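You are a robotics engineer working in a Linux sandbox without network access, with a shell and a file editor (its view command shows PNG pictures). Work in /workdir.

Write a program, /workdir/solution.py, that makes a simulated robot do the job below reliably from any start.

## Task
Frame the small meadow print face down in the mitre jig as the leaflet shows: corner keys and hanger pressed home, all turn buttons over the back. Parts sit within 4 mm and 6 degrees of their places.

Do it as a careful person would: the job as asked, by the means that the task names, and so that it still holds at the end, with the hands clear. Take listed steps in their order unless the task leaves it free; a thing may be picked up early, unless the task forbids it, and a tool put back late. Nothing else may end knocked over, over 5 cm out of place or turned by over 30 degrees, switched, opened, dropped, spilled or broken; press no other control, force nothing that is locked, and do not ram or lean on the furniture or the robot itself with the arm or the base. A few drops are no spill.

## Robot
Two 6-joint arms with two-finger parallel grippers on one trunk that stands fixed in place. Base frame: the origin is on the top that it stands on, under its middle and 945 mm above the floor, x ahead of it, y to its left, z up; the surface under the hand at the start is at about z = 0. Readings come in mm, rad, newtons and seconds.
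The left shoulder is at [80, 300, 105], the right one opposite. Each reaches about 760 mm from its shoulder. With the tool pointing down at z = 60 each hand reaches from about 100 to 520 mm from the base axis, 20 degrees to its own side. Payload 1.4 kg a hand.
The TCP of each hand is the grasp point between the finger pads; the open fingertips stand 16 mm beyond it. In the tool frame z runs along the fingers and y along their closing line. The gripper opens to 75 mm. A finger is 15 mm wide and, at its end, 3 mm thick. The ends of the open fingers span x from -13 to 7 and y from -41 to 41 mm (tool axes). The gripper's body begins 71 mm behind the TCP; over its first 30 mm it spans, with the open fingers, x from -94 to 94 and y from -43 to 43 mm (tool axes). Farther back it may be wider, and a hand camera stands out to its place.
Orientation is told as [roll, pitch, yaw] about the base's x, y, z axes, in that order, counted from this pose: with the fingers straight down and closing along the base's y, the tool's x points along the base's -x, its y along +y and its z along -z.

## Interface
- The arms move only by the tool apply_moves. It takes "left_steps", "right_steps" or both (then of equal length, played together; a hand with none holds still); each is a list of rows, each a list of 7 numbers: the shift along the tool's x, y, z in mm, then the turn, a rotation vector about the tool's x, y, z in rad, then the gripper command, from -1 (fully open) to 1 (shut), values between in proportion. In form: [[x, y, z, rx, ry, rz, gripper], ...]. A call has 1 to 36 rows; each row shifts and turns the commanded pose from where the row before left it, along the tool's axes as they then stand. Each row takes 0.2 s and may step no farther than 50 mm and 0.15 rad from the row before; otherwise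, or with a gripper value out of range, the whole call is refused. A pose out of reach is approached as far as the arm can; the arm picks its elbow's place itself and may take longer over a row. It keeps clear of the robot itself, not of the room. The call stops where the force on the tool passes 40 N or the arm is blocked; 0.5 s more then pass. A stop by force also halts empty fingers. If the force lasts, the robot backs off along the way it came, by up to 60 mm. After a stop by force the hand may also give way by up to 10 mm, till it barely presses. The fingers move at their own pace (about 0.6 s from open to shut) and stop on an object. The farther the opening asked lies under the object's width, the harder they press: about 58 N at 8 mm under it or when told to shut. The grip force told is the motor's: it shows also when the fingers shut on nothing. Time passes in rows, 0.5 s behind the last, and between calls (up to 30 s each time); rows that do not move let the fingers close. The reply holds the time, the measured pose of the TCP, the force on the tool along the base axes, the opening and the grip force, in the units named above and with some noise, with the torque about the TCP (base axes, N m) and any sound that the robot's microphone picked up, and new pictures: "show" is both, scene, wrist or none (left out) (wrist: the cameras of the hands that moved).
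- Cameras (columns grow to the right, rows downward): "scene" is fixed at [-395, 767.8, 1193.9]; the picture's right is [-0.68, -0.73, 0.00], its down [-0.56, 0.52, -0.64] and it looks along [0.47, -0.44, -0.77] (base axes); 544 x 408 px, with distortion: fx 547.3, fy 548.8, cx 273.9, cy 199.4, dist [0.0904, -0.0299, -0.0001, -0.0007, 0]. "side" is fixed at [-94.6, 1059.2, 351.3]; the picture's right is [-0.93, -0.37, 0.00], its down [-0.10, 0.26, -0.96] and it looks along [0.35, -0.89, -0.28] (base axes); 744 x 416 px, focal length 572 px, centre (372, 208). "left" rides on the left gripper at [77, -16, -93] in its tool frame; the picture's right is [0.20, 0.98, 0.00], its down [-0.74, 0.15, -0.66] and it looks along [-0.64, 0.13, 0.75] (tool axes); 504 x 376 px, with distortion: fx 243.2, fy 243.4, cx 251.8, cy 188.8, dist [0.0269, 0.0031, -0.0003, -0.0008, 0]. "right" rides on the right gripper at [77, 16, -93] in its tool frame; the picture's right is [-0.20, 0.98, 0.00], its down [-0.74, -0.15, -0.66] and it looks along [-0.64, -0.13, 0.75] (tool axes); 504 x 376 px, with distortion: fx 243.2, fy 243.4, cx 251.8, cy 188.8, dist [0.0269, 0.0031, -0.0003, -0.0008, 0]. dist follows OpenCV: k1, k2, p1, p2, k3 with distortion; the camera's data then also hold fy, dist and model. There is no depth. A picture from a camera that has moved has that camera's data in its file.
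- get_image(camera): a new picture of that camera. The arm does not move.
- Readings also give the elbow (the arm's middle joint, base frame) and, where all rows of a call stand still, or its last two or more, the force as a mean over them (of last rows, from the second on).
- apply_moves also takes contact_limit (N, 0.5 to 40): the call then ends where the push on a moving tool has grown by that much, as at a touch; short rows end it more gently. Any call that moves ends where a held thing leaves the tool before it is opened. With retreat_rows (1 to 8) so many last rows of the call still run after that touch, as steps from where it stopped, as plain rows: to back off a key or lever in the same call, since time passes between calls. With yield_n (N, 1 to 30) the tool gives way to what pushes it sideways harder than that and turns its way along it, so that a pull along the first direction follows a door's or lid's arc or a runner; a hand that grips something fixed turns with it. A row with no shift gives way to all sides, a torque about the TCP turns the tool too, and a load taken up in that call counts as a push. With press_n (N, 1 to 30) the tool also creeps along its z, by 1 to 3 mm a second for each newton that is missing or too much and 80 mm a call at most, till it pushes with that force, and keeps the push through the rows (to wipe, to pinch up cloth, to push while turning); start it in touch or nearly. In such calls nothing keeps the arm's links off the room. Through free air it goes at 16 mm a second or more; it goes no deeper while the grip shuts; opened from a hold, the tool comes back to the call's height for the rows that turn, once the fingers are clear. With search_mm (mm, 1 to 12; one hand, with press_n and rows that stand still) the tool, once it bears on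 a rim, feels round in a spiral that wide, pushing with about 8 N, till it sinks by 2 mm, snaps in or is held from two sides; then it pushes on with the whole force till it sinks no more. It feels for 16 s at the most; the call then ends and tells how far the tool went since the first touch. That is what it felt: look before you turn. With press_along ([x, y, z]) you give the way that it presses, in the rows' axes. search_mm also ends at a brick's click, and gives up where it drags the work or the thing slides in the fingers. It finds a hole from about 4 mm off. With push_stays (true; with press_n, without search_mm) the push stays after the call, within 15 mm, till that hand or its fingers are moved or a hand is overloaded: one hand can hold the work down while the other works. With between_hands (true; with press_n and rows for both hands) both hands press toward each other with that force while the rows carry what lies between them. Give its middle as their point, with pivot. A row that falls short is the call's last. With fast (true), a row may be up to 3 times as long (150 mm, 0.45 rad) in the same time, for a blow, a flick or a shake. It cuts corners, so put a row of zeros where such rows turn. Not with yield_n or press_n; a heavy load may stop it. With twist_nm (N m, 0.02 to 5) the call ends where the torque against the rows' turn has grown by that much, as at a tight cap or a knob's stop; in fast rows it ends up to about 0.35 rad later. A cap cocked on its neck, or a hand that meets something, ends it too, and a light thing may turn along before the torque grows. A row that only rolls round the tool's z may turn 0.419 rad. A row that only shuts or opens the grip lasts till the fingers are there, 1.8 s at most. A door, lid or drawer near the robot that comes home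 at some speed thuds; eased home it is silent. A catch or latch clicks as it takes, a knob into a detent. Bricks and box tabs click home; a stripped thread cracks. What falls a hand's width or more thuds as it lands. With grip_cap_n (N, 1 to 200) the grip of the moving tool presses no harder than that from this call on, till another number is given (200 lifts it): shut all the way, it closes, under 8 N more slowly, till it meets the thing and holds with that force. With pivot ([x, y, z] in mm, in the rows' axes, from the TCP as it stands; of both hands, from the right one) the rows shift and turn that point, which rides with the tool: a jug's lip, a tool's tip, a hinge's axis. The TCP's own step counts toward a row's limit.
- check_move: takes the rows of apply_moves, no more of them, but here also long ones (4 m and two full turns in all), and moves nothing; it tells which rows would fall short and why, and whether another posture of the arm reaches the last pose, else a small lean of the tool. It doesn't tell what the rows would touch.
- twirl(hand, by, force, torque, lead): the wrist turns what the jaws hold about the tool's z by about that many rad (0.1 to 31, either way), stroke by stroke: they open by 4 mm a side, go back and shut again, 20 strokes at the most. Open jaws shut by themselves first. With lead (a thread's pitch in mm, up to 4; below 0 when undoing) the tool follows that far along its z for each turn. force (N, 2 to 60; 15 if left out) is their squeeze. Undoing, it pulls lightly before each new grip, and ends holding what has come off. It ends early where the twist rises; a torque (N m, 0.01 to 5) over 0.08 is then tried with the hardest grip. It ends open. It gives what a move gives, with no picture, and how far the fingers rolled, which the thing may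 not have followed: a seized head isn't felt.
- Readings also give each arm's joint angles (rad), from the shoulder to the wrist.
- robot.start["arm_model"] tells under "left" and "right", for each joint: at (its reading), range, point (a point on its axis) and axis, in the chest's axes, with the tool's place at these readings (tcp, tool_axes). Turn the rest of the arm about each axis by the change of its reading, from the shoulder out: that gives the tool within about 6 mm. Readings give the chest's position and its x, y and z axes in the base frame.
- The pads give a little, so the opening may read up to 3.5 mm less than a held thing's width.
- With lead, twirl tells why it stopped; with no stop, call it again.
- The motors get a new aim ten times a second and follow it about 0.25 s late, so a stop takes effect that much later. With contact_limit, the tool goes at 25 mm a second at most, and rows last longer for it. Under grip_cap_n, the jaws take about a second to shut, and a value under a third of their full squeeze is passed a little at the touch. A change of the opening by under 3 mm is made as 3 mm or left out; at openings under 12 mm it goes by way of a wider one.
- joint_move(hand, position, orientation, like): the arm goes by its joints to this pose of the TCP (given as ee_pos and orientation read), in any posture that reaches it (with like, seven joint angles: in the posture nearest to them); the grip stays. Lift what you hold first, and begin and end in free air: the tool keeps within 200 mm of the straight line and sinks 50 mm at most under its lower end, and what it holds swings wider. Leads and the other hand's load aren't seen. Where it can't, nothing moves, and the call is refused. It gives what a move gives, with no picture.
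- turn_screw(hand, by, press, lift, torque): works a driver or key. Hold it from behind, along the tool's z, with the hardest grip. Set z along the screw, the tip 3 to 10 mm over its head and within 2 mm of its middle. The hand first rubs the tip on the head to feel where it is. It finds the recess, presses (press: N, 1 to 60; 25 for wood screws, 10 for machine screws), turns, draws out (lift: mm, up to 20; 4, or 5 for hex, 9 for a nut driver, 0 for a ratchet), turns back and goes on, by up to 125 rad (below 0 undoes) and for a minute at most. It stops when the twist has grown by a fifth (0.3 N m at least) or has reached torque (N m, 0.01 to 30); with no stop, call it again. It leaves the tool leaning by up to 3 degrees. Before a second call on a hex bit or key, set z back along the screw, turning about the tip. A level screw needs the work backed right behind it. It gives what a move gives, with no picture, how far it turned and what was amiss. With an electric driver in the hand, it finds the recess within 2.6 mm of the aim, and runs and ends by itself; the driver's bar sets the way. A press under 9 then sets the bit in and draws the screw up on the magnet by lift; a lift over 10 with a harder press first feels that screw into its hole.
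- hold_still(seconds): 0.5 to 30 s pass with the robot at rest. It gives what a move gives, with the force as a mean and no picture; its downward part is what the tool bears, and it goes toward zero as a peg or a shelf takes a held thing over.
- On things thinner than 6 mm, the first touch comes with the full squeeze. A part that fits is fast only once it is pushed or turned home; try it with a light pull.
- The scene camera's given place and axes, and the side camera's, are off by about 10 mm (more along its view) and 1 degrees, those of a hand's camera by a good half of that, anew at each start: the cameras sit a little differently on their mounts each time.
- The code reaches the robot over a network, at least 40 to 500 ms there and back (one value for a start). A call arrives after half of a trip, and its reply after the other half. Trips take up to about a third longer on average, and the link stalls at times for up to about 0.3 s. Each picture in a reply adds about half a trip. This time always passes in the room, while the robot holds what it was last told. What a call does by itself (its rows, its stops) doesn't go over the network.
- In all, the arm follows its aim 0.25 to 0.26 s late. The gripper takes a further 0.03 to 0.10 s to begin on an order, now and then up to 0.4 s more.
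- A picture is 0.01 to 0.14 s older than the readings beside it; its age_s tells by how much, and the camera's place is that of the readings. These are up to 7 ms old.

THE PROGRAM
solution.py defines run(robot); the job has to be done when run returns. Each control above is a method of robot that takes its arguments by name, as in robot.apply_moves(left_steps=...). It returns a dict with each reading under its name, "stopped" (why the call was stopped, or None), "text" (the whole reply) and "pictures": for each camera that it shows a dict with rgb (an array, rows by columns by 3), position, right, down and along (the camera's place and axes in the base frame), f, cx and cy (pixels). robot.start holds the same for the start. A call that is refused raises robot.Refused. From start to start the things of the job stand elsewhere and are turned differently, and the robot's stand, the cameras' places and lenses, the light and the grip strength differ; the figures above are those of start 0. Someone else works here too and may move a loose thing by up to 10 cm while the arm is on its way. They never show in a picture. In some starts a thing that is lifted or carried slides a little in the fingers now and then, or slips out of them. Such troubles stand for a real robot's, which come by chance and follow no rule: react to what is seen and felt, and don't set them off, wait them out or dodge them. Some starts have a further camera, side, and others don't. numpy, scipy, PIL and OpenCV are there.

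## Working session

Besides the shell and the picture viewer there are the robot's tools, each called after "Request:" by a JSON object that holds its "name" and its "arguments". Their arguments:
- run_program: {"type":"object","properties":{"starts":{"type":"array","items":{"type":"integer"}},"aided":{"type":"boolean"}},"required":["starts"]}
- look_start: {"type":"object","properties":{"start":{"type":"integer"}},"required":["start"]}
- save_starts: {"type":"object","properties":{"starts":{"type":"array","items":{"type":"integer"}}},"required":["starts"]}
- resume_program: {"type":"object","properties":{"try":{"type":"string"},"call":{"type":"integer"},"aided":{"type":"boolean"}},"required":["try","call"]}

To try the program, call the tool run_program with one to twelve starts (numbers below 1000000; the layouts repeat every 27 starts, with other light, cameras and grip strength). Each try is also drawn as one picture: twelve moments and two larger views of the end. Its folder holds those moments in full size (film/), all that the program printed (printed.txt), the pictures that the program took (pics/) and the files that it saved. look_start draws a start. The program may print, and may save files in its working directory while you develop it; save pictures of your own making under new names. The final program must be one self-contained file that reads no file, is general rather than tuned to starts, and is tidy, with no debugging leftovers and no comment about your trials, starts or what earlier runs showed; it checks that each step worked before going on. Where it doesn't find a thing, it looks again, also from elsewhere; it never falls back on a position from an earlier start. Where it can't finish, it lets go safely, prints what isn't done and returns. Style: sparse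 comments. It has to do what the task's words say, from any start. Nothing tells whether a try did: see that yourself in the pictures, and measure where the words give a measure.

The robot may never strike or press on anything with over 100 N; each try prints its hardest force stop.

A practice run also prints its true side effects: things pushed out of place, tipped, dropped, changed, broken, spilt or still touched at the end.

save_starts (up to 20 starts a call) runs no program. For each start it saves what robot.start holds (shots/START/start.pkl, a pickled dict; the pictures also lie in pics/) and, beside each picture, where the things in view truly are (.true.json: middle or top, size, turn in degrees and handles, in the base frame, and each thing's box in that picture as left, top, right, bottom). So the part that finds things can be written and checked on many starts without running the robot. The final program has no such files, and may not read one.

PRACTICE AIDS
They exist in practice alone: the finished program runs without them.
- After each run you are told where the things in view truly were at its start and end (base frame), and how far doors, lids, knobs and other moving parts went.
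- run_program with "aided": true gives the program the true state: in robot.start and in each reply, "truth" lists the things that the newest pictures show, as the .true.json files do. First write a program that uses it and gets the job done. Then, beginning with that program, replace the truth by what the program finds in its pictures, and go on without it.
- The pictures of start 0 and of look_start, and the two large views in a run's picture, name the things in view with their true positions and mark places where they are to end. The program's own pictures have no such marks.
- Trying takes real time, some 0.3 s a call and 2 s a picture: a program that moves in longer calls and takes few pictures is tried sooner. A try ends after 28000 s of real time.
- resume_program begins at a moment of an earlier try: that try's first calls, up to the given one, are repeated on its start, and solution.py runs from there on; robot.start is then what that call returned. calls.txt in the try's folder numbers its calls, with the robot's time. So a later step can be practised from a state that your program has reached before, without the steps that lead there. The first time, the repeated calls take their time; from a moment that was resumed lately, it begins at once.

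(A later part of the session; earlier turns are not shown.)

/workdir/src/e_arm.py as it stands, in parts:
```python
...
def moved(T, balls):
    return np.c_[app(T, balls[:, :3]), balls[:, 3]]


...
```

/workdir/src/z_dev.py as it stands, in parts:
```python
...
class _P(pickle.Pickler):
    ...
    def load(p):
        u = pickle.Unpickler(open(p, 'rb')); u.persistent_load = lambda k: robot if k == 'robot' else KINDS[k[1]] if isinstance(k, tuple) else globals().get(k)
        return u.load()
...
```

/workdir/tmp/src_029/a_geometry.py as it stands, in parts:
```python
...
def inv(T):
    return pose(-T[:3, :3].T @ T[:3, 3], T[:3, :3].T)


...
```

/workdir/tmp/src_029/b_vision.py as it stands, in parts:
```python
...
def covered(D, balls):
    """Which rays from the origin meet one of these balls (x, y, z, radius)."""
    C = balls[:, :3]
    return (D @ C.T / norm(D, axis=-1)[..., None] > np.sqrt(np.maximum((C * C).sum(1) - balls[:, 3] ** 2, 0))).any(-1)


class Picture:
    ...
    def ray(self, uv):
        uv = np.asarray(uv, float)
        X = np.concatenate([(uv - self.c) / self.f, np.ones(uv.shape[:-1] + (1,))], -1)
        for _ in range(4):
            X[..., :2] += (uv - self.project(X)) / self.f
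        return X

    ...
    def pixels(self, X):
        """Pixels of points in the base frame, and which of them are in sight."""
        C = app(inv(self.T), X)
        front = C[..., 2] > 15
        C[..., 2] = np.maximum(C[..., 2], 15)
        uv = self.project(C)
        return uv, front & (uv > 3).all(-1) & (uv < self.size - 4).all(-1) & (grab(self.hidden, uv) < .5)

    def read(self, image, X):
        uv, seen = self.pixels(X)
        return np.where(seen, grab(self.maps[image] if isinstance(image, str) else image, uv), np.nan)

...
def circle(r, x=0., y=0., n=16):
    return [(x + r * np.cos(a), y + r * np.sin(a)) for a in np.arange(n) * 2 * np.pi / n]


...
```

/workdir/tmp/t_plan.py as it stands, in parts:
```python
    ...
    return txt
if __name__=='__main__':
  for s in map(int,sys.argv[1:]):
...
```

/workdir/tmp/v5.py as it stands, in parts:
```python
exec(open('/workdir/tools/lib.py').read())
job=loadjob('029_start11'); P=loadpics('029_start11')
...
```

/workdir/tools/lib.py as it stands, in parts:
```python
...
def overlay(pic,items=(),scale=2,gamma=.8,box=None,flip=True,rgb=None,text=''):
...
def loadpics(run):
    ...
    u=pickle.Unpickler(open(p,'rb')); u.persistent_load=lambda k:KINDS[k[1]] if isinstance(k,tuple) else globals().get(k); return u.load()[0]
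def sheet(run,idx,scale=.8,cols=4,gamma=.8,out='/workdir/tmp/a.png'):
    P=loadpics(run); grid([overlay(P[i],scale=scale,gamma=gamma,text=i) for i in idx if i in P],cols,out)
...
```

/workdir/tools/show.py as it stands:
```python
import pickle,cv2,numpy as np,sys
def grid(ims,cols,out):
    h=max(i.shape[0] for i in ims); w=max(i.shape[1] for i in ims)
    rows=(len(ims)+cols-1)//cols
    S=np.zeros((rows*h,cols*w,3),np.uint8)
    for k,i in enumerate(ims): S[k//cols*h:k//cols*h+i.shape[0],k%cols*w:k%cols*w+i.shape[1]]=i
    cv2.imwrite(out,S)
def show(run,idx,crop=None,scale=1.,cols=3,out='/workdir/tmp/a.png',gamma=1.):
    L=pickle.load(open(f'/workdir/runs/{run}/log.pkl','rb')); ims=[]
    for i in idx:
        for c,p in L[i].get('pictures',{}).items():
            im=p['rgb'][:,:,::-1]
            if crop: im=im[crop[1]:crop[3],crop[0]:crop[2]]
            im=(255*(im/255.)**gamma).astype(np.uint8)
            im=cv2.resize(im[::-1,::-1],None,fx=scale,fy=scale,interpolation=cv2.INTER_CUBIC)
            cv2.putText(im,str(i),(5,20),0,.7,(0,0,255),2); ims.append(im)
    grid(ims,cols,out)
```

```bash
cd /workdir && tail -5 runs/035_start42/log.txt | cut -c1-200; rm -f tmp/a.png; cat > tmp/v6.py <<'E'
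exec(open('/workdir/tools/lib.py').read())
P=loadpics('035_start42'); H=pickle.load(open('runs/035_start42/hand.pkl','rb'))
def show(k,scale=2,extra=None):
    n,T,op,q,B=H[k]; p=P[n]
    if extra is not None: B=np.vstack([moved(T,extra(op)),B[-14:]])
    im=overlay(p,scale=scale,gamma=.55,flip=False)
    D=p.ray(np.stack(np.meshgrid((np.arange(im.shape[1])+.5)/scale-.5,(np.arange(im.shape[0])+.5)/scale-.5),-1))
    m=covered(D,moved(inv(p.T),B[B[:,3]>3])).astype(np.uint8)
    cv2.drawContours(im,cv2.findContours(m,cv2.RETR_LIST,cv2.CHAIN_APPROX_NONE)[0],-1,(0,255,0),1)
    for u in p.pixels(B[B[:,3]<=3][:,:3])[0]: cv2.circle(im,tuple(((u+.5)*scale).astype(int)),1,(0,0,255),-1)
    im=np.ascontiguousarray(im[::-1,::-1][100:,200:-130]); cv2.putText(im,str(k),(4,18),0,.6,(0,0,255),2); return im
if __name__=='__main__': grid([show(k) for k in range(len(H))],3,'/workdir/tmp/a.png')
E
python tmp/v6.py
```

```text
[73 p19] no view
[75 p19] no view
[83 p20] no view
[83 p20] TROUBLE the left arm has no room at its goal
[83 p20] END real 100.03 cpu 22.29
```

View /workdir/tmp/a.png

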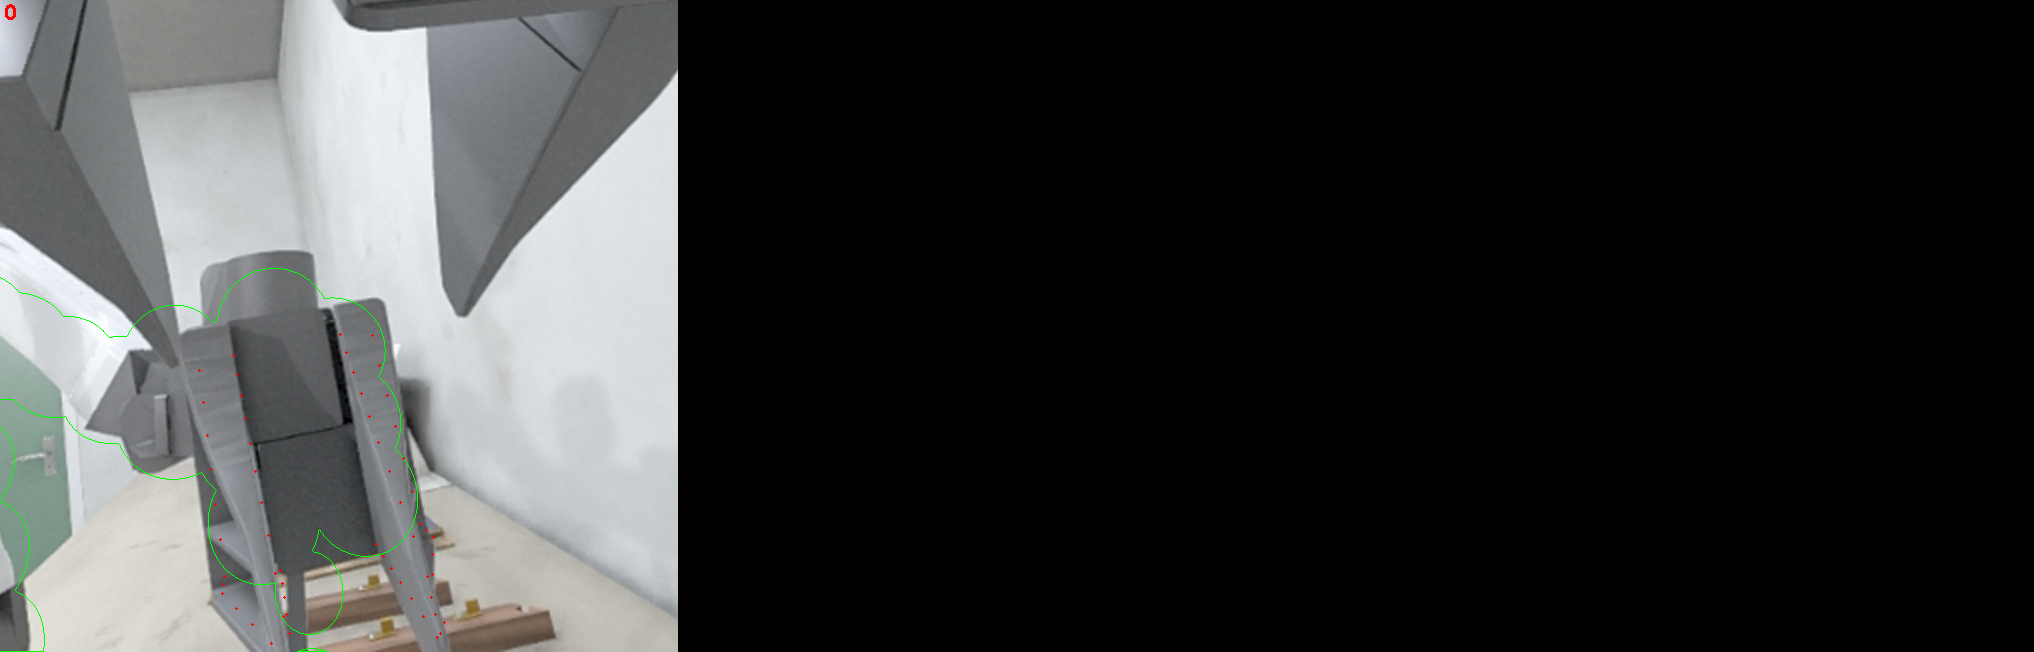

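```bash
cd /workdir && ls && wc -l src/*.py && cat build.sh && cat dev/full.py
```

```text
__pycache__
build.sh
dev
pics
runs
shots
solution.py
src
start0
tmp
tools
   106 src/a_geometry.py
   300 src/b_vision.py
    98 src/c_kinematics.py
    78 src/d_models.py
   359 src/e_arm.py
   124 src/f_job.py
   175 src/g_things.py
   405 src/h_handling.py
    96 src/i_frame.py
   223 src/j_sheets.py
   117 src/k_finish.py
    62 src/z_dev.py
  2143 total
#!/bin/bash
# build.sh [experiment]
cd /workdir
if [ -n "$1" ]; then cat src/[a-y]_*.py src/z_dev.py "$1" > solution.py; else cat src/[a-y]_*.py > solution.py; fi
python -m py_compile solution.py && wc -l solution.py
def body(job):
    _S['most'] = _S['pics'] + 260
    steps = ['calibrate', 'lay_mouldings', 'set_keys', 'lay_sheets', 'turn_buttons', 'mount_hanger']
    job.done = getattr(job, 'done', [])
    try:
        for name in steps:
            if name in job.done: continue
            getattr(job, name)(); job.done.append(name); checkpoint(job, name)
        print('DONE')
    finally:
        say('leaving'); say(traceback.format_exc())
        for arm in job.arms: job.withdraw(arm)
def run(robot): dev_run(robot, Framer, body)
```

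```bash
cd /workdir && cat src/a_geometry.py src/b_vision.py
```

```text
"""Frames the small meadow print face down in the mitre jig, as the leaflet shows.

Lengths are in mm, poses are 4 x 4 matrices in the base frame with z = 0 on the bench.
"""
import itertools
from collections import Counter
from contextlib import suppress

import cv2
import numpy as np
from scipy.spatial import ConvexHull
from scipy.spatial.transform import Rotation

# ---------------------------------------------------------------- geometry

norm = np.linalg.norm
rad = np.radians
DOWN = np.diag([-1., 1., -1.])
UP = np.array([0., 0., 1.])


class Failed(Exception):
    """A step did not work."""


def rot(v):
    return cv2.Rodrigues(np.array(v, float))[0]


def rotvec(R):
    return Rotation.from_matrix(R).as_rotvec()


def pose(p=(0, 0, 0), R=np.eye(3)):
    T = np.eye(4)
    T[:3, :3], T[:3, 3] = R, p
    return T


def inv(T):
    return pose(-T[:3, :3].T @ T[:3, 3], T[:3, :3].T)


def app(T, X):
    return np.asarray(X, float) @ T[:3, :3].T + T[:3, 3]


def twist(v):
    return pose(v[:3], rot(v[3:]))


def untwist(T):
    return np.r_[T[:3, 3], rotvec(T[:3, :3])]


def shift(x=0., y=0., z=0.):
    return pose((x, y, z))


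def turn(x=0., y=0., z=0.):
    """Turns by these degrees about x, then y, then z."""
    return pose(R=rot([0, 0, rad(z)]) @ rot([0, rad(y), 0]) @ rot([rad(x), 0, 0]))


def flat(x, y, z=0., yaw=0.):
    return shift(x, y, z) @ turn(z=yaw)


def yaw_of(T):
    return np.degrees(np.arctan2(T[1, 0], T[0, 0]))


def wrap(a, period=360.):
    return (a + period / 2) % period - period / 2


def downward(p, yaw=0., pitch=0., roll=0.):
    """Tool pose with the fingers down; pitch swings them away from the camera's side."""
    return pose(p) @ turn(roll, -pitch, yaw) @ pose(R=DOWN)


def blend(A, B, t):
    return pose(A[:3, 3] + t * (B[:3, 3] - A[:3, 3]), A[:3, :3] @ rot(t * rotvec(A[:3, :3].T @ B[:3, :3])))


def apart(A, B):
    """Distance and angle in degrees between two poses."""
    c = (np.trace(A[:3, :3].T @ B[:3, :3]) - 1) / 2
    return norm(A[:3, 3] - B[:3, 3]), np.degrees(np.arccos(np.clip(c, -1, 1)))


def ramp(x, a, b):
    return np.clip((x - a) / (b - a), 0, 1)


def robust_fit(fun, x, scale, prior, iters=3, weights=1.):
    """Gauss-Newton with Cauchy weights and a prior around zero; gives x, residuals, information."""
    for _ in range(iters):
        r = fun(x)
        J = np.stack([(fun(x + e) - r) / 1e-4 for e in np.eye(len(x)) * 1e-4], 1)
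        w = weights / (1 + (r / scale) ** 2)
        H = J.T @ (J * w[:, None])
        x = x - np.linalg.solve(H + np.diag(1 / prior ** 2), J.T @ (w * r) + x / prior ** 2)
    return x, fun(x), H


# ---------------------------------------------------------------- pictures and model fitting

def grab(im, uv):
    shape = uv.shape[:-1]
    uv = uv.reshape(shape[0], -1, 2).astype(np.float32)
    out = cv2.remap(im, uv[..., 0], uv[..., 1], cv2.INTER_LINEAR, borderMode=cv2.BORDER_REPLICATE)
    return out.reshape(shape + im.shape[2:])


def covered(D, balls):
    """Which rays from the origin meet one of these balls (x, y, z, radius)."""
    C = balls[:, :3]
    return (D @ C.T / norm(D, axis=-1)[..., None] > np.sqrt(np.maximum((C * C).sum(1) - balls[:, 3] ** 2, 0))).any(-1)


class Picture:
    """A hand camera's picture, with maps of how much each pixel looks like each material."""

    def __init__(self, data, mount, opening, T=np.eye(4)):
        self.f = np.array([data['f'], data.get('fy', data['f'])])
        self.c = np.array([data['cx'], data['cy']])
        self.k = np.array(data.get('dist', np.zeros(5)), float)
        self.T, self.mount, self.opening = T, mount, opening
        self.im = data['rgb'].astype(np.float32)
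        self.size = np.array(self.im.shape[1::-1])
        own = self.hand_mask()
        grey = np.median(self.im[cv2.erode(own, np.ones((15, 15))) > 0], 0) + 4
        self.hidden = cv2.dilate(own, np.ones((7, 7))).astype(np.float32)
        smooth = (cv2.GaussianBlur(self.im, (0, 0), .7) + 4) * grey.mean() / grey * [.985, .985, 1.03]
        r, g, b = np.log(smooth).transpose(2, 0, 1).astype(np.float32)
        self.red, self.warm, self.light = r - g, g - b, g - np.log(grey.mean())
        yellow = np.maximum(ramp(g - b, .42, .62) * ramp(r - g, .62, .52), ramp(g - b - 1.5 * abs(r - g), .1, .2)) * ramp(r - g, -.15, -.05)
        self.maps = {
            'blue': ramp(b - r, .2, .36),
            'yellow': yellow,
            'wood': ramp(r - g - .7 * np.clip(g - b, -.06, .1), .075, .155) * (1 - yellow),
            'finger': ramp(self.light, .62, .42) * ramp(np.hypot(r - g, g - b + .04), .2, .12),
        }
        self.maps['solid'] = self.maps['wood'] + yellow
        self.maps['metal'] = 1 - self.maps['solid']
        self.maps['slot'], self.maps['paper'] = -self.light, 2 * self.light
        glare = ramp(cv2.GaussianBlur(self.im, (0, 0), .7).max(2), 205, 225) * ramp(g - b, -.02, .02)
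        pale = np.maximum(glare, .45 * ramp(g - b, .12, .26))
        self.maps['brass'] = np.maximum(yellow, pale * cv2.dilate(cv2.erode(yellow, np.ones((2, 2))), np.ones((25, 25))))

    def project(self, X):
        x, y = X[..., 0] / X[..., 2], X[..., 1] / X[..., 2]
        r, k = np.minimum(x * x + y * y, 3), self.k
        g = 1 + r * (k[0] + r * (k[1] + r * k[4]))
        return np.stack([x * g + 2 * k[2] * x * y + k[3] * (r + 2 * x * x),
                         y * g + k[2] * (r + 2 * y * y) + 2 * k[3] * x * y], -1) * self.f + self.c

    def ray(self, uv):
        uv = np.asarray(uv, float)
        X = np.concatenate([(uv - self.c) / self.f, np.ones(uv.shape[:-1] + (1,))], -1)
        for _ in range(4):
            X[..., :2] += (uv - self.project(X)) / self.f
        return X

    def on_level(self, uv, z):
        d = self.ray(uv) @ self.T[:3, :3].T
        return self.T[:3, 3] + d * ((z - self.T[2, 3]) / np.minimum(d[..., 2:], -1e-3))

    def pixels(self, X):
        """Pixels of points in the base frame, and which of them are in sight."""
        C = app(inv(self.T), X)
        front = C[..., 2] > 15
        C[..., 2] = np.maximum(C[..., 2], 15)
        uv = self.project(C)
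        return uv, front & (uv > 3).all(-1) & (uv < self.size - 4).all(-1) & (grab(self.hidden, uv) < .5)

    def read(self, image, X):
        uv, seen = self.pixels(X)
        return np.where(seen, grab(self.maps[image] if isinstance(image, str) else image, uv), np.nan)

    def hand_mask(self):
        mask = np.zeros(self.im.shape[:2], np.uint8)
        parts = [(P + [0, self.opening / 2, 0]) * [1, s, 1] for P in FINGER_PARTS for s in (1, -1)]
        parts.append(np.array([(x, y, z) for x, z in ((9, -58), (9, -90), (-60, -58), (-60, -100))
                               for y in (-self.opening / 2 - 27, self.opening / 2 + 27)]))
        for P in parts:
            uv = self.project(app(inv(self.mount), P))
            cv2.fillConvexPoly(mask, cv2.convexHull(uv.round().astype(np.int32)), 1)
        return mask

    def hide(self, balls):
        D = self.ray(np.stack(np.meshgrid(np.arange(2, self.size[0], 4), np.arange(2, self.size[1], 4)), -1))
        mask = covered(D, moved(inv(self.T), balls)).astype(np.float32)
        self.hidden = np.maximum(self.hidden, cv2.resize(mask, tuple(self.size)))

    def blobs(self, material, least):
        mask = (self.maps[material] > .5) & (self.hidden < .5)
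        n, labels, stats, _ = cv2.connectedComponentsWithStats(mask.astype(np.uint8))
        return [np.argwhere(labels == i)[:, ::-1].astype(float) for i in range(1, n) if stats[i, 4] >= least]


def hull(V):
    e = ConvexHull(V).equations
    return e[np.unique(e.round(4), axis=0, return_index=True)[1]]


def cast(H, origin, D, grow=0.):
    """Distance along each ray to a convex solid."""
    d = D @ H[:, :3].T
    t = -(H[:, :3] @ origin + H[:, 3] - grow) / np.where(abs(d) < 1e-9, 1e-9, d)
    near, far = np.where(d < 0, t, -np.inf).max(-1), np.where(d >= 0, t, np.inf).min(-1)
    return np.where((near < far) & (near > 0), near, np.inf)


def ring(points, z):
    return [(x, y, z) for x, y in points]


def rect(x0, x1, y0, y1, inset=0.):
    (x0, x1), (y0, y1) = sorted((x0, x1)), sorted((y0, y1))
    return [(x0 + inset, y0 + inset), (x1 - inset, y0 + inset), (x1 - inset, y1 - inset), (x0 + inset, y1 - inset)]


def circle(r, x=0., y=0., n=16):
    return [(x + r * np.cos(a), y + r * np.sin(a)) for a in np.arange(n) * 2 * np.pi / n]


def prism(points, z0, z1):
    return ring(points, z0), ring(points, z1)


class Shape:
    """Convex solids of known materials; their outlines are what is matched in pictures."""

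    def __init__(self):
        self.edges, self.kinds, self.solids = np.zeros((0, 2, 3)), np.array([], str), []

    def add(self, material, *rings, edges=True):
        rings = [np.array(r, float) for r in rings]
        self.solids.append((hull(np.vstack(rings)), material))
        if edges:
            E = [(r[i - 1], r[i]) for r in rings for i in range(len(r))]
            E += [pair for a, b in zip(rings, rings[1:]) for pair in zip(a, b)]
            self.edges = np.concatenate([self.edges, [e for e in E if norm(e[1] - e[0]) > .1]])
            self.kinds = np.concatenate([self.kinds, [material] * (len(self.edges) - len(self.kinds))])
        return self

    def join(self, other, T=np.eye(4), edges=True):
        self.solids += [(H @ inv(T), m) for H, m in other.solids]
        if edges:
            self.edges = np.concatenate([self.edges, app(T, other.edges)])
            self.kinds = np.concatenate([self.kinds, other.kinds])
        return self

    def among(self, T, others):
        """This shape at T, together with the solids of other (shape, pose) pairs that may hide it."""
        scene = Shape().join(self)
        for shape, at in others:
            scene.join(shape, inv(T) @ at, False)
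        return scene

    def seen_material(self, T, D):
        """Material met by camera rays D; T takes the shape into the camera's frame."""
        origin, D = inv(T)[:3, 3], D @ T[:3, :3]
        depth = [cast(H, origin, D) for H, _ in self.solids] + [np.full(len(D), 1e9)]
        return np.array([m for _, m in self.solids] + ['none'])[np.argmin(depth, 0)]

    def outline(self, pic, T, gap=3.):
        """Visible points where a material ends: points, pixels, outward normals, their edges' numbers."""
        ends = app(T, self.edges)
        ends[..., 2] = np.maximum(ends[..., 2], 15)
        count = np.clip(norm(pic.project(ends[:, 1]) - pic.project(ends[:, 0]), axis=1) / gap, 1, 100).astype(int)
        i = np.repeat(np.arange(len(count)), count)
        t = np.concatenate([(np.arange(n) + .5) / n for n in count])
        along = self.edges[i, 1] - self.edges[i, 0]
        X = self.edges[i, 0] + along * t[:, None]
        C = app(T, X)
        C[:, 2] = np.maximum(C[:, 2], 1)
        uv = pic.project(C)
        d = pic.project(C + along @ T[:3, :3].T * 1e-4) - uv
        N = d[:, ::-1] * [1, -1] / (norm(d, axis=1)[:, None] + 1e-12)
        ok = (C[:, 2] > 15) & (uv > 4).all(1) & (uv < pic.size - 5).all(1) & (grab(pic.hidden, uv) < .5)
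        origin = inv(T)[:3, 3]
        depth = norm(X - origin, axis=1)
        for H, _ in self.solids:
            ok[ok] = cast(H, origin, (X[ok] - origin) / depth[ok, None], -.03) > depth[ok] - .4
        X, uv, N, i = X[ok], uv[ok], N[ok], i[ok]
        a, b, far_a, far_b = [self.seen_material(T, pic.ray(uv + k * N)) == self.kinds[i] for k in (-.3, .3, -2, 2)]
        ok = (a != b) & (far_a == a) & (far_b == b)
        return X[ok], uv[ok], (N * np.where(a, 1, -1)[:, None])[ok], i[ok]


def find_edges(pic, uv, N, kinds, reach, avoid_hand=True):
    """Seeks along each normal for the step at which the material ends."""
    ks = np.arange(-reach - 3, reach + 3.01, .5)
    P = uv[:, None] + ks[None, :, None] * N[:, None]
    side = N[:, None, ::-1] * [1, -1]
    colour = (grab(pic.im, P) + grab(pic.im, P + side) + grab(pic.im, P - side)) / 3
    step = norm(colour[:, 8:-4] - colour[:, 4:-8], axis=2)
    inside = np.zeros(P.shape[:2], np.float32)
    for kind in set(kinds):
        inside[kinds == kind] = grab(pic.maps[kind], P[kinds == kind]) if kind in pic.maps else -.1 * ks
    score = np.sqrt(step) * np.clip(inside[:, 2:-10] - inside[:, 11:-1], 0, 1) * np.exp(-.5 * (ks[6:-6] / reach) ** 2)
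    if avoid_hand:
        score *= grab(pic.hidden, P[:, 6:-6]) < .5
    score[:, 1:-1] *= (step[:, 1:-1] >= step[:, 2:]) & (step[:, 1:-1] > step[:, :-2])
    k, j = score[:, 1:-1].argmax(1) + 1, np.arange(len(uv))
    a, b, c = step[j, k - 1], step[j, k], step[j, k + 1]
    offset = ks[6:-6][k] + np.clip(.25 * (a - c) / np.minimum(a - 2 * b + c, -1e-6), -.5, .5)
    return score[j, k] > 1.3, uv + offset[:, None] * N


class Fit:
    """Pose of a shape in some pictures; slack is the expected error in x, y, z (mm) and about them (degrees)."""

    def __init__(self, pics, shape, T, slack, reaches=(10, 6, 3, 2)):
        slack = np.r_[slack[:3], rad(slack[3:])]
        free = slack > 0
        x = np.zeros(free.sum())
        self.T, self.share, self.count = T, 0., 0

        def posed(x):
            v = np.zeros(6)
            v[free] = x
            return T @ twist(v)

        for reach in reaches:
            found, sought, met, weights = [], [], [], []
            for pic in pics:
                X, uv, N, i = shape.outline(pic, inv(pic.T) @ posed(x))
                if len(X):
                    kinds = shape.kinds[i]
                    ok, at = find_edges(pic, uv, N, kinds, reach)
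                    weights += list(1 / (.1 * np.bincount(i[ok])[i[ok]] + .2))  # the points of one edge err together
                    found.append((pic, inv(pic.T), X[ok], N[ok], at[ok]))
                    sought += list(kinds)
                    met += list(kinds[ok])
            if sum(len(f[2]) for f in found) < 8:
                self.share, self.count = 0., 0
                return

            def errors(x):
                P = posed(x)
                return np.concatenate([((pic.project(app(C @ P, X)) - at) * N).sum(1) for pic, C, X, N, at in found])

            x, r, self.information = robust_fit(errors, x, reach / 4, slack[free], weights=np.array(weights))
            self.T, self.count = posed(x), int((abs(r) < 1).sum())
            met = np.array(met)[abs(r) < 1]
            self.share = min([self.count / len(sought)] + [((met == k).sum() + 8) / sought.count(k) + .1 for k in set(sought)])


def best_fit(pics, shape, starts, slack, reaches=(6, 4, 3, 2), good=.85):
    """The first good fit from these starting poses, or else the best."""
    best = None
    for T in starts:
        fit = Fit(pics, shape, T, slack, reaches)
        best = fit if best is None or fit.share > best.share + .02 else best
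        if best.share > good:
            break
    return best


# ---------------------------------------------------------------- the gripper as its camera sees it

FINGER_OUTER = np.array([(5.2, 3.67, 12.1), (5.4, 7.49, -10.4), (5.4, 8.59, -14.4), (5.7, 17.86, -37), (5.2, 24, -50.8)])
FINGER_INNER = np.array([(3.5, .56, 15.2), (-5.7, .6, 15.5), (-9.5, .59, 11.9), (-18.7, .5, .9), (-34.5, 1.56, -16.6),
                         (-50.3, 2.6, -34.7)])
FINGER_PARTS = [np.array([(5.5, 0, 16), (-6, 0, 16), (5.5, 3, 16), (-6, 3, 16), (5.5, 0, -14), (5.5, 8.6, -14),
                          (-32, 1, -14), (-32, 6, -14)]),
                np.array([(5.5, 0, -14), (5.5, 8.6, -14), (-32, 1, -14), (5.5, 1, -62), (5.5, 25, -62), (5.5, 24, -50),
                          (-72, 3, -58)])]
TIP = 16.


def nominal_mount(side):
    along = np.array([-.644, .133 * side, .753])
    right = np.array([along[1], -along[0], 0]) / norm(along[:2])
    along /= norm(along)
    return pose((77, -16 * side, -93), np.stack([right, np.cross(along, right), along], 1))


def fit_mount(pics, side):
    """The camera's pose on the gripper, from the outlines of the empty fingers."""
    x, t = np.zeros(6), (np.arange(12)[:, None] + .5) / 12
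    for reach in (45, 30, 20, 10, 5, 3, 2):
        found, T = [], inv(nominal_mount(side) @ twist(x))
        for pic, sign, (line, out) in itertools.product(pics, (1, -1), ((FINGER_OUTER, 1), (FINGER_INNER, -1))):
            line = (line + [0, pic.opening / 2, 0]) * [1, sign, 1]
            X = np.vstack([a + (b - a) * t for a, b in zip(line, line[1:])])
            uv = pic.project(app(T, X))
            d = pic.project(app(T, X + np.repeat(np.diff(line, axis=0), len(t), 0) * 1e-3)) - uv
            N = d[:, ::-1] * [1, -1] / norm(d, axis=1)[:, None]
            N *= np.sign(N[:, :1]) * sign * out
            ok, at = find_edges(pic, uv, N, np.full(len(X), 'finger'), reach, False)
            ok &= (at > 2).all(1) & (at < pic.size - 3).all(1)
            found.append((pic, X[ok], N[ok], at[ok]))

        def errors(x):
            T = inv(nominal_mount(side) @ twist(x))
            return np.concatenate([((pic.project(app(T, X)) - at) * N).sum(1) for pic, X, N, at in found])

        x, r, H = robust_fit(errors, x, reach / 4, np.r_[[6.] * 3, [.015] * 3] / max(1, reach / 5))
    return nominal_mount(side) @ twist(x), (abs(r) < 1).sum() / (216 * len(pics))
```

```bash
cd /workdir && cat src/c_kinematics.py src/d_models.py
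```

```text
# ---------------------------------------------------------------- kinematics

UPPER, FORE, BEND = 264., np.hypot(245, 60), np.arctan2(60, 245)
WRIST_TO_TCP = np.array([44., 0., 166.3])
LOW = np.array([-2.4, -1.45, .5, -1.5, -1.5, -2.03])
HIGH = np.array([2.4, 2., 2.95, 1.5, 1.5, 2.03])


def joints_for(side, T):
    """Joint angles of an ideal arm at a tool pose; None beyond its reach."""
    R = T[:3, :3]
    w = T[:3, 3] - R @ WRIST_TO_TCP - [60, 300 * side, 105]
    azimuth = np.arctan2(w[1], w[0])
    R = rot([0, 0, -azimuth]) @ R
    swing, pitch = np.arcsin(np.clip(R[1, 2], -1, 1)), np.arctan2(R[0, 2], -R[2, 2])
    M = (rot([0, -pitch, 0]) @ rot([swing, 0, 0]) @ DOWN).T @ R
    r, h = np.hypot(w[0], w[1]) - 20 - 74 * np.sin(pitch), w[2] + 74 * np.cos(pitch)
    c = (UPPER ** 2 + r * r + h * h - FORE ** 2) / (2 * UPPER * np.hypot(r, h))
    if abs(c) > 1:
        return None
    shoulder = np.arctan2(r, h) - np.arccos(c)
    elbow = np.arctan2(r - UPPER * np.sin(shoulder), h - UPPER * np.cos(shoulder)) + BEND - shoulder
    return np.array([azimuth, shoulder, elbow, np.pi - pitch - shoulder - elbow, swing, np.arctan2(M[1, 0], M[0, 0])])


def chain(side, q):
    """Tool pose of an ideal arm, and a point on and the direction of each joint's axis."""
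    Z = rot([0, 0, q[0]])
    foot, f = np.array([60., 300 * side, 105]), q[1] + q[2] - BEND
    shoulder = foot + Z[:, 0] * 20
    elbow = shoulder + UPPER * (Z[:, 0] * np.sin(q[1]) + UP * np.cos(q[1]))
    wrist = elbow + FORE * (Z[:, 0] * np.sin(f) + UP * np.cos(f))
    B = Z @ rot([0, q[1] + q[2] + q[3] - np.pi, 0])
    centre = wrist - 74 * B[:, 2]
    R = B @ rot([q[4], 0, 0]) @ DOWN @ rot([0, 0, q[5]])
    return (pose(centre + R @ WRIST_TO_TCP, R), np.array([foot, shoulder, elbow, wrist, centre, centre]),
            np.array([UP, Z[:, 1], Z[:, 1], Z[:, 1], B[:, 0], R[:, 2]]))


def gravity(side, q):
    T, P, A = chain(side, q)
    places = np.array([P[0], (P[1] + P[2]) / 2, (P[2] + P[3]) / 2, P[3] + .74 * (P[4] - P[3]) + 30 * A[4], P[4],
                       app(T, (-35, 0, -90))])
    weights = np.triu(np.tile([0, .0144, .0096, .0046, .0039, .0059], (6, 1)))
    lever = weights @ places - weights.sum(1)[:, None] * P
    return lever[:, 0] * A[:, 1] - lever[:, 1] * A[:, 0]


def margin(q):
    return -1. if q is None else min((q - LOW).min(), (HIGH - q).min())


class Calibration:
    """How the true tool pose follows from the motors: offsets, sag, play, and the arm's and tool's seats."""
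    MEAN = np.r_[np.zeros(6), rad([0, .035, .02, .4, .55, 0]), rad([-.14, -.04, -.02, -.03, -.05, -.05]), np.zeros(6),
                 0, 0, .7, 0, 0, 0]
    SPREAD = np.r_[[.05] * 6, rad([.01, .03, .04, .25, .25, .2]), [rad(.03)] * 6,
                   1.5, 1.5, 1.5, .01, .01, 1e-5, .4, .25, .4, .002, .003, .002]

    def __init__(self, side, x=np.zeros(30)):
        self.side, self.x = side, x
        v = self.MEAN + x * self.SPREAD
        self.offset, self.sag, self.play = v[:6], v[6:12], v[12:18]
        self.base, self.tool = pose(R=rot(v[21:24])), twist(v[24:])
        home = downward((400, 300 * side, 125))
        self.base[:3, 3] = home[:3, 3] + v[18:21] - self.pose(joints_for(side, home))[:3, 3]

    def pose(self, q, way=0., load=None):
        load = gravity(self.side, q) if load is None else load
        return self.base @ chain(self.side, q + self.offset + self.sag * load + self.play * way)[0] @ self.tool

    def joints(self, T, way=0.):
        q = joints_for(self.side, inv(self.base) @ T @ inv(self.tool))
        if q is not None:
            q = q - self.offset - self.play * way
            return q - self.sag * gravity(self.side, q)


def fit_calibration(views, jig, x):
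    """Both arms' calibrations and the jig's pose; a view is (side, joints, way, jig in the tool's frame)."""
    loads = [gravity(side, q) for side, q, *_ in views]

    def unpack(x):
        return {1: Calibration(1, x[3:33]), -1: Calibration(-1, x[33:])}, jig @ flat(x[0] * 40, x[1] * 40, 0, x[2] * 8)

    def errors(x):
        arms, J = unpack(x)
        out = []
        for (side, q, way, seen), load in zip(views, loads):
            E = inv(J) @ arms[side].pose(q, way, load) @ seen
            out += [E[:3, 3] / .3, (E - E.T)[[2, 0, 1], [1, 2, 0]] / rad(.16)]
        return np.concatenate(out)

    x = robust_fit(errors, x, 1e3, np.ones(63), 1)[0]
    x = robust_fit(errors, x, 4., np.ones(63), 2)[0]
    return x, *unpack(x)


# ---------------------------------------------------------------- the kit

JIG_LEVEL = 12.
PLATE_TOP = 5.1
DEPTH, LIP = 22., 8.
LENGTHS = {'short': 178., 'long': 229.}
PIVOTS = {'short': (0.,), 'long': (-40., 40.)}
SIDES = {'right': ('short', flat(0, -99.5, 0, 0)), 'far': ('long', flat(74, 0, 0, 90)),
         'near': ('long', flat(-74, 0, 0, -90)), 'left': ('short', flat(0, 99.5, 0, 180))}
SHEET = 63.5, 89.
THICKNESS = {'glazing': 2., 'mount': 2., 'print': 2., 'foam': 5., 'back': 3.}
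RACK_SLOTS = {'print': 72.9, 'glazing': 36.9, 'foam': -.5, 'mount': -35.5, 'back': -71.8}
CORNERS = [flat(a * 74.6, b * 100.1, 0, -45 * a * b) for a in (1, -1) for b in (1, -1)]


def jig_shape():
    """Origin on the jig's floor, x along its arrow."""
    plate = (-58.6, 58.6, -84.05, 84.05)
    shape = Shape().add('blue', *prism(rect(*plate), 0, 1.6), ring(rect(*plate, 3.3), PLATE_TOP))
    for a, b in itertools.product((1, -1), repeat=2):
        for r in (a * 89.5, a * 103.5, b * 70, b * 129), (a * 44.5, a * 89.5, b * 115, b * 129):
            shape.add('blue', *prism(rect(*r), 0, 6.8), ring(rect(*r, 3.2), 10))
    for part in [(29.1, 0), (-3.4, 29.3), (-3.4, -29.3)], rect(-29.05, -3.4, -9.85, 9.85):
        shape.add('yellow', *prism(part, PLATE_TOP, PLATE_TOP + .1))
    return shape


def mitred(kind, y0, y1):
    half = LENGTHS[kind] / 2 - 15
    return [(y0 - half, y0), (half - y0, y0), (half - y1, y1), (y1 - half, y1)]


def moulding_shape(kind, buttons=True):
    """Origin under its middle, y towards the rebate."""
    shape = Shape().add('wood', *prism(mitred(kind, -15, 9), 0, DEPTH)).add('wood', *prism(mitred(kind, 9, 15), 0, LIP))
    for x in PIVOTS[kind] if buttons else ():
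        shape.join(BUTTON, shift(x, 2, DEPTH))
    return shape


def key_shape():
    """Origin under its middle, x along it."""
    shape = Shape()
    for a in (1, -1):
        shape.add('brass', ring([(0, -1.9), (a * 8.7, -4.1), (a * 8.7, 4.1), (0, 1.9)], 0),
                  *prism([(0, -3.05), (a * 9.94, -5.44), (a * 9.94, 5.44), (0, 3.05)], 3, 16))
    return shape


def sheet_shape(name):
    """Origin in the middle of its face, x towards its top, z through it to its back."""
    w, h = SHEET
    parts = [(-w, w, -h, h)] if name != 'mount' else [(-w, w, 66, h), (-w, w, -h, -66), (41.3, w, -66, 66), (-w, -41.3, -66, 66)]
    shape = Shape()
    for part in parts:
        shape.add(name, *prism(rect(*part), 0, THICKNESS[name]))
    return shape


def in_rack(name):
    return pose((0, RACK_SLOTS[name] + THICKNESS[name] / 2, 6 + SHEET[0]), np.array([[0., -1, 0], [0, 0, -1], [1, 0, 0]]))


JIG = jig_shape()
BUTTON = Shape().add('brass', *prism(rect(-4.5, 20, -4.9, 4.9), 0, 2)).add('brass', *prism(rect(8, 20, -1.5, 1.5), 2, 12))
MOULDINGS = {kind: moulding_shape(kind) for kind in LENGTHS}
LEAFLET = Shape().add('paper', *[[(x, -210, 5.5), (x, 210, 5.5), (x + 149, 210, 263.5), (x + 149, -210, 263.5)] for x in (0, .2)])
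KEY = key_shape()
KEY_SLOT = Shape()
for end in 10.2, -10.2:
    KEY_SLOT.add('slot', *prism([(0, -3.4), (end, -5.75), (end, 5.75), (0, 3.4)], DEPTH, DEPTH + .1))
HOLDER = Shape().add('holder', *prism(rect(-60, 60, -94.5, 94.5), 0, 26))
SHEETS = {name: sheet_shape(name) for name in THICKNESS}
POST, POST_AT = Shape().add('metal', *prism(circle(3.87), 4.9, 5)), 22.
HANGER = Shape().add('brass', *prism(circle(9.05), 0, 9)).add('brass', *prism(rect(6, 27.9, -7.7, 7.7), 0, 2))
HANGER.add('hole', *prism(circle(4.2), 9, 9.05)).add('hole', *prism(circle(3.95, 19.8), 2, 2.05))
```

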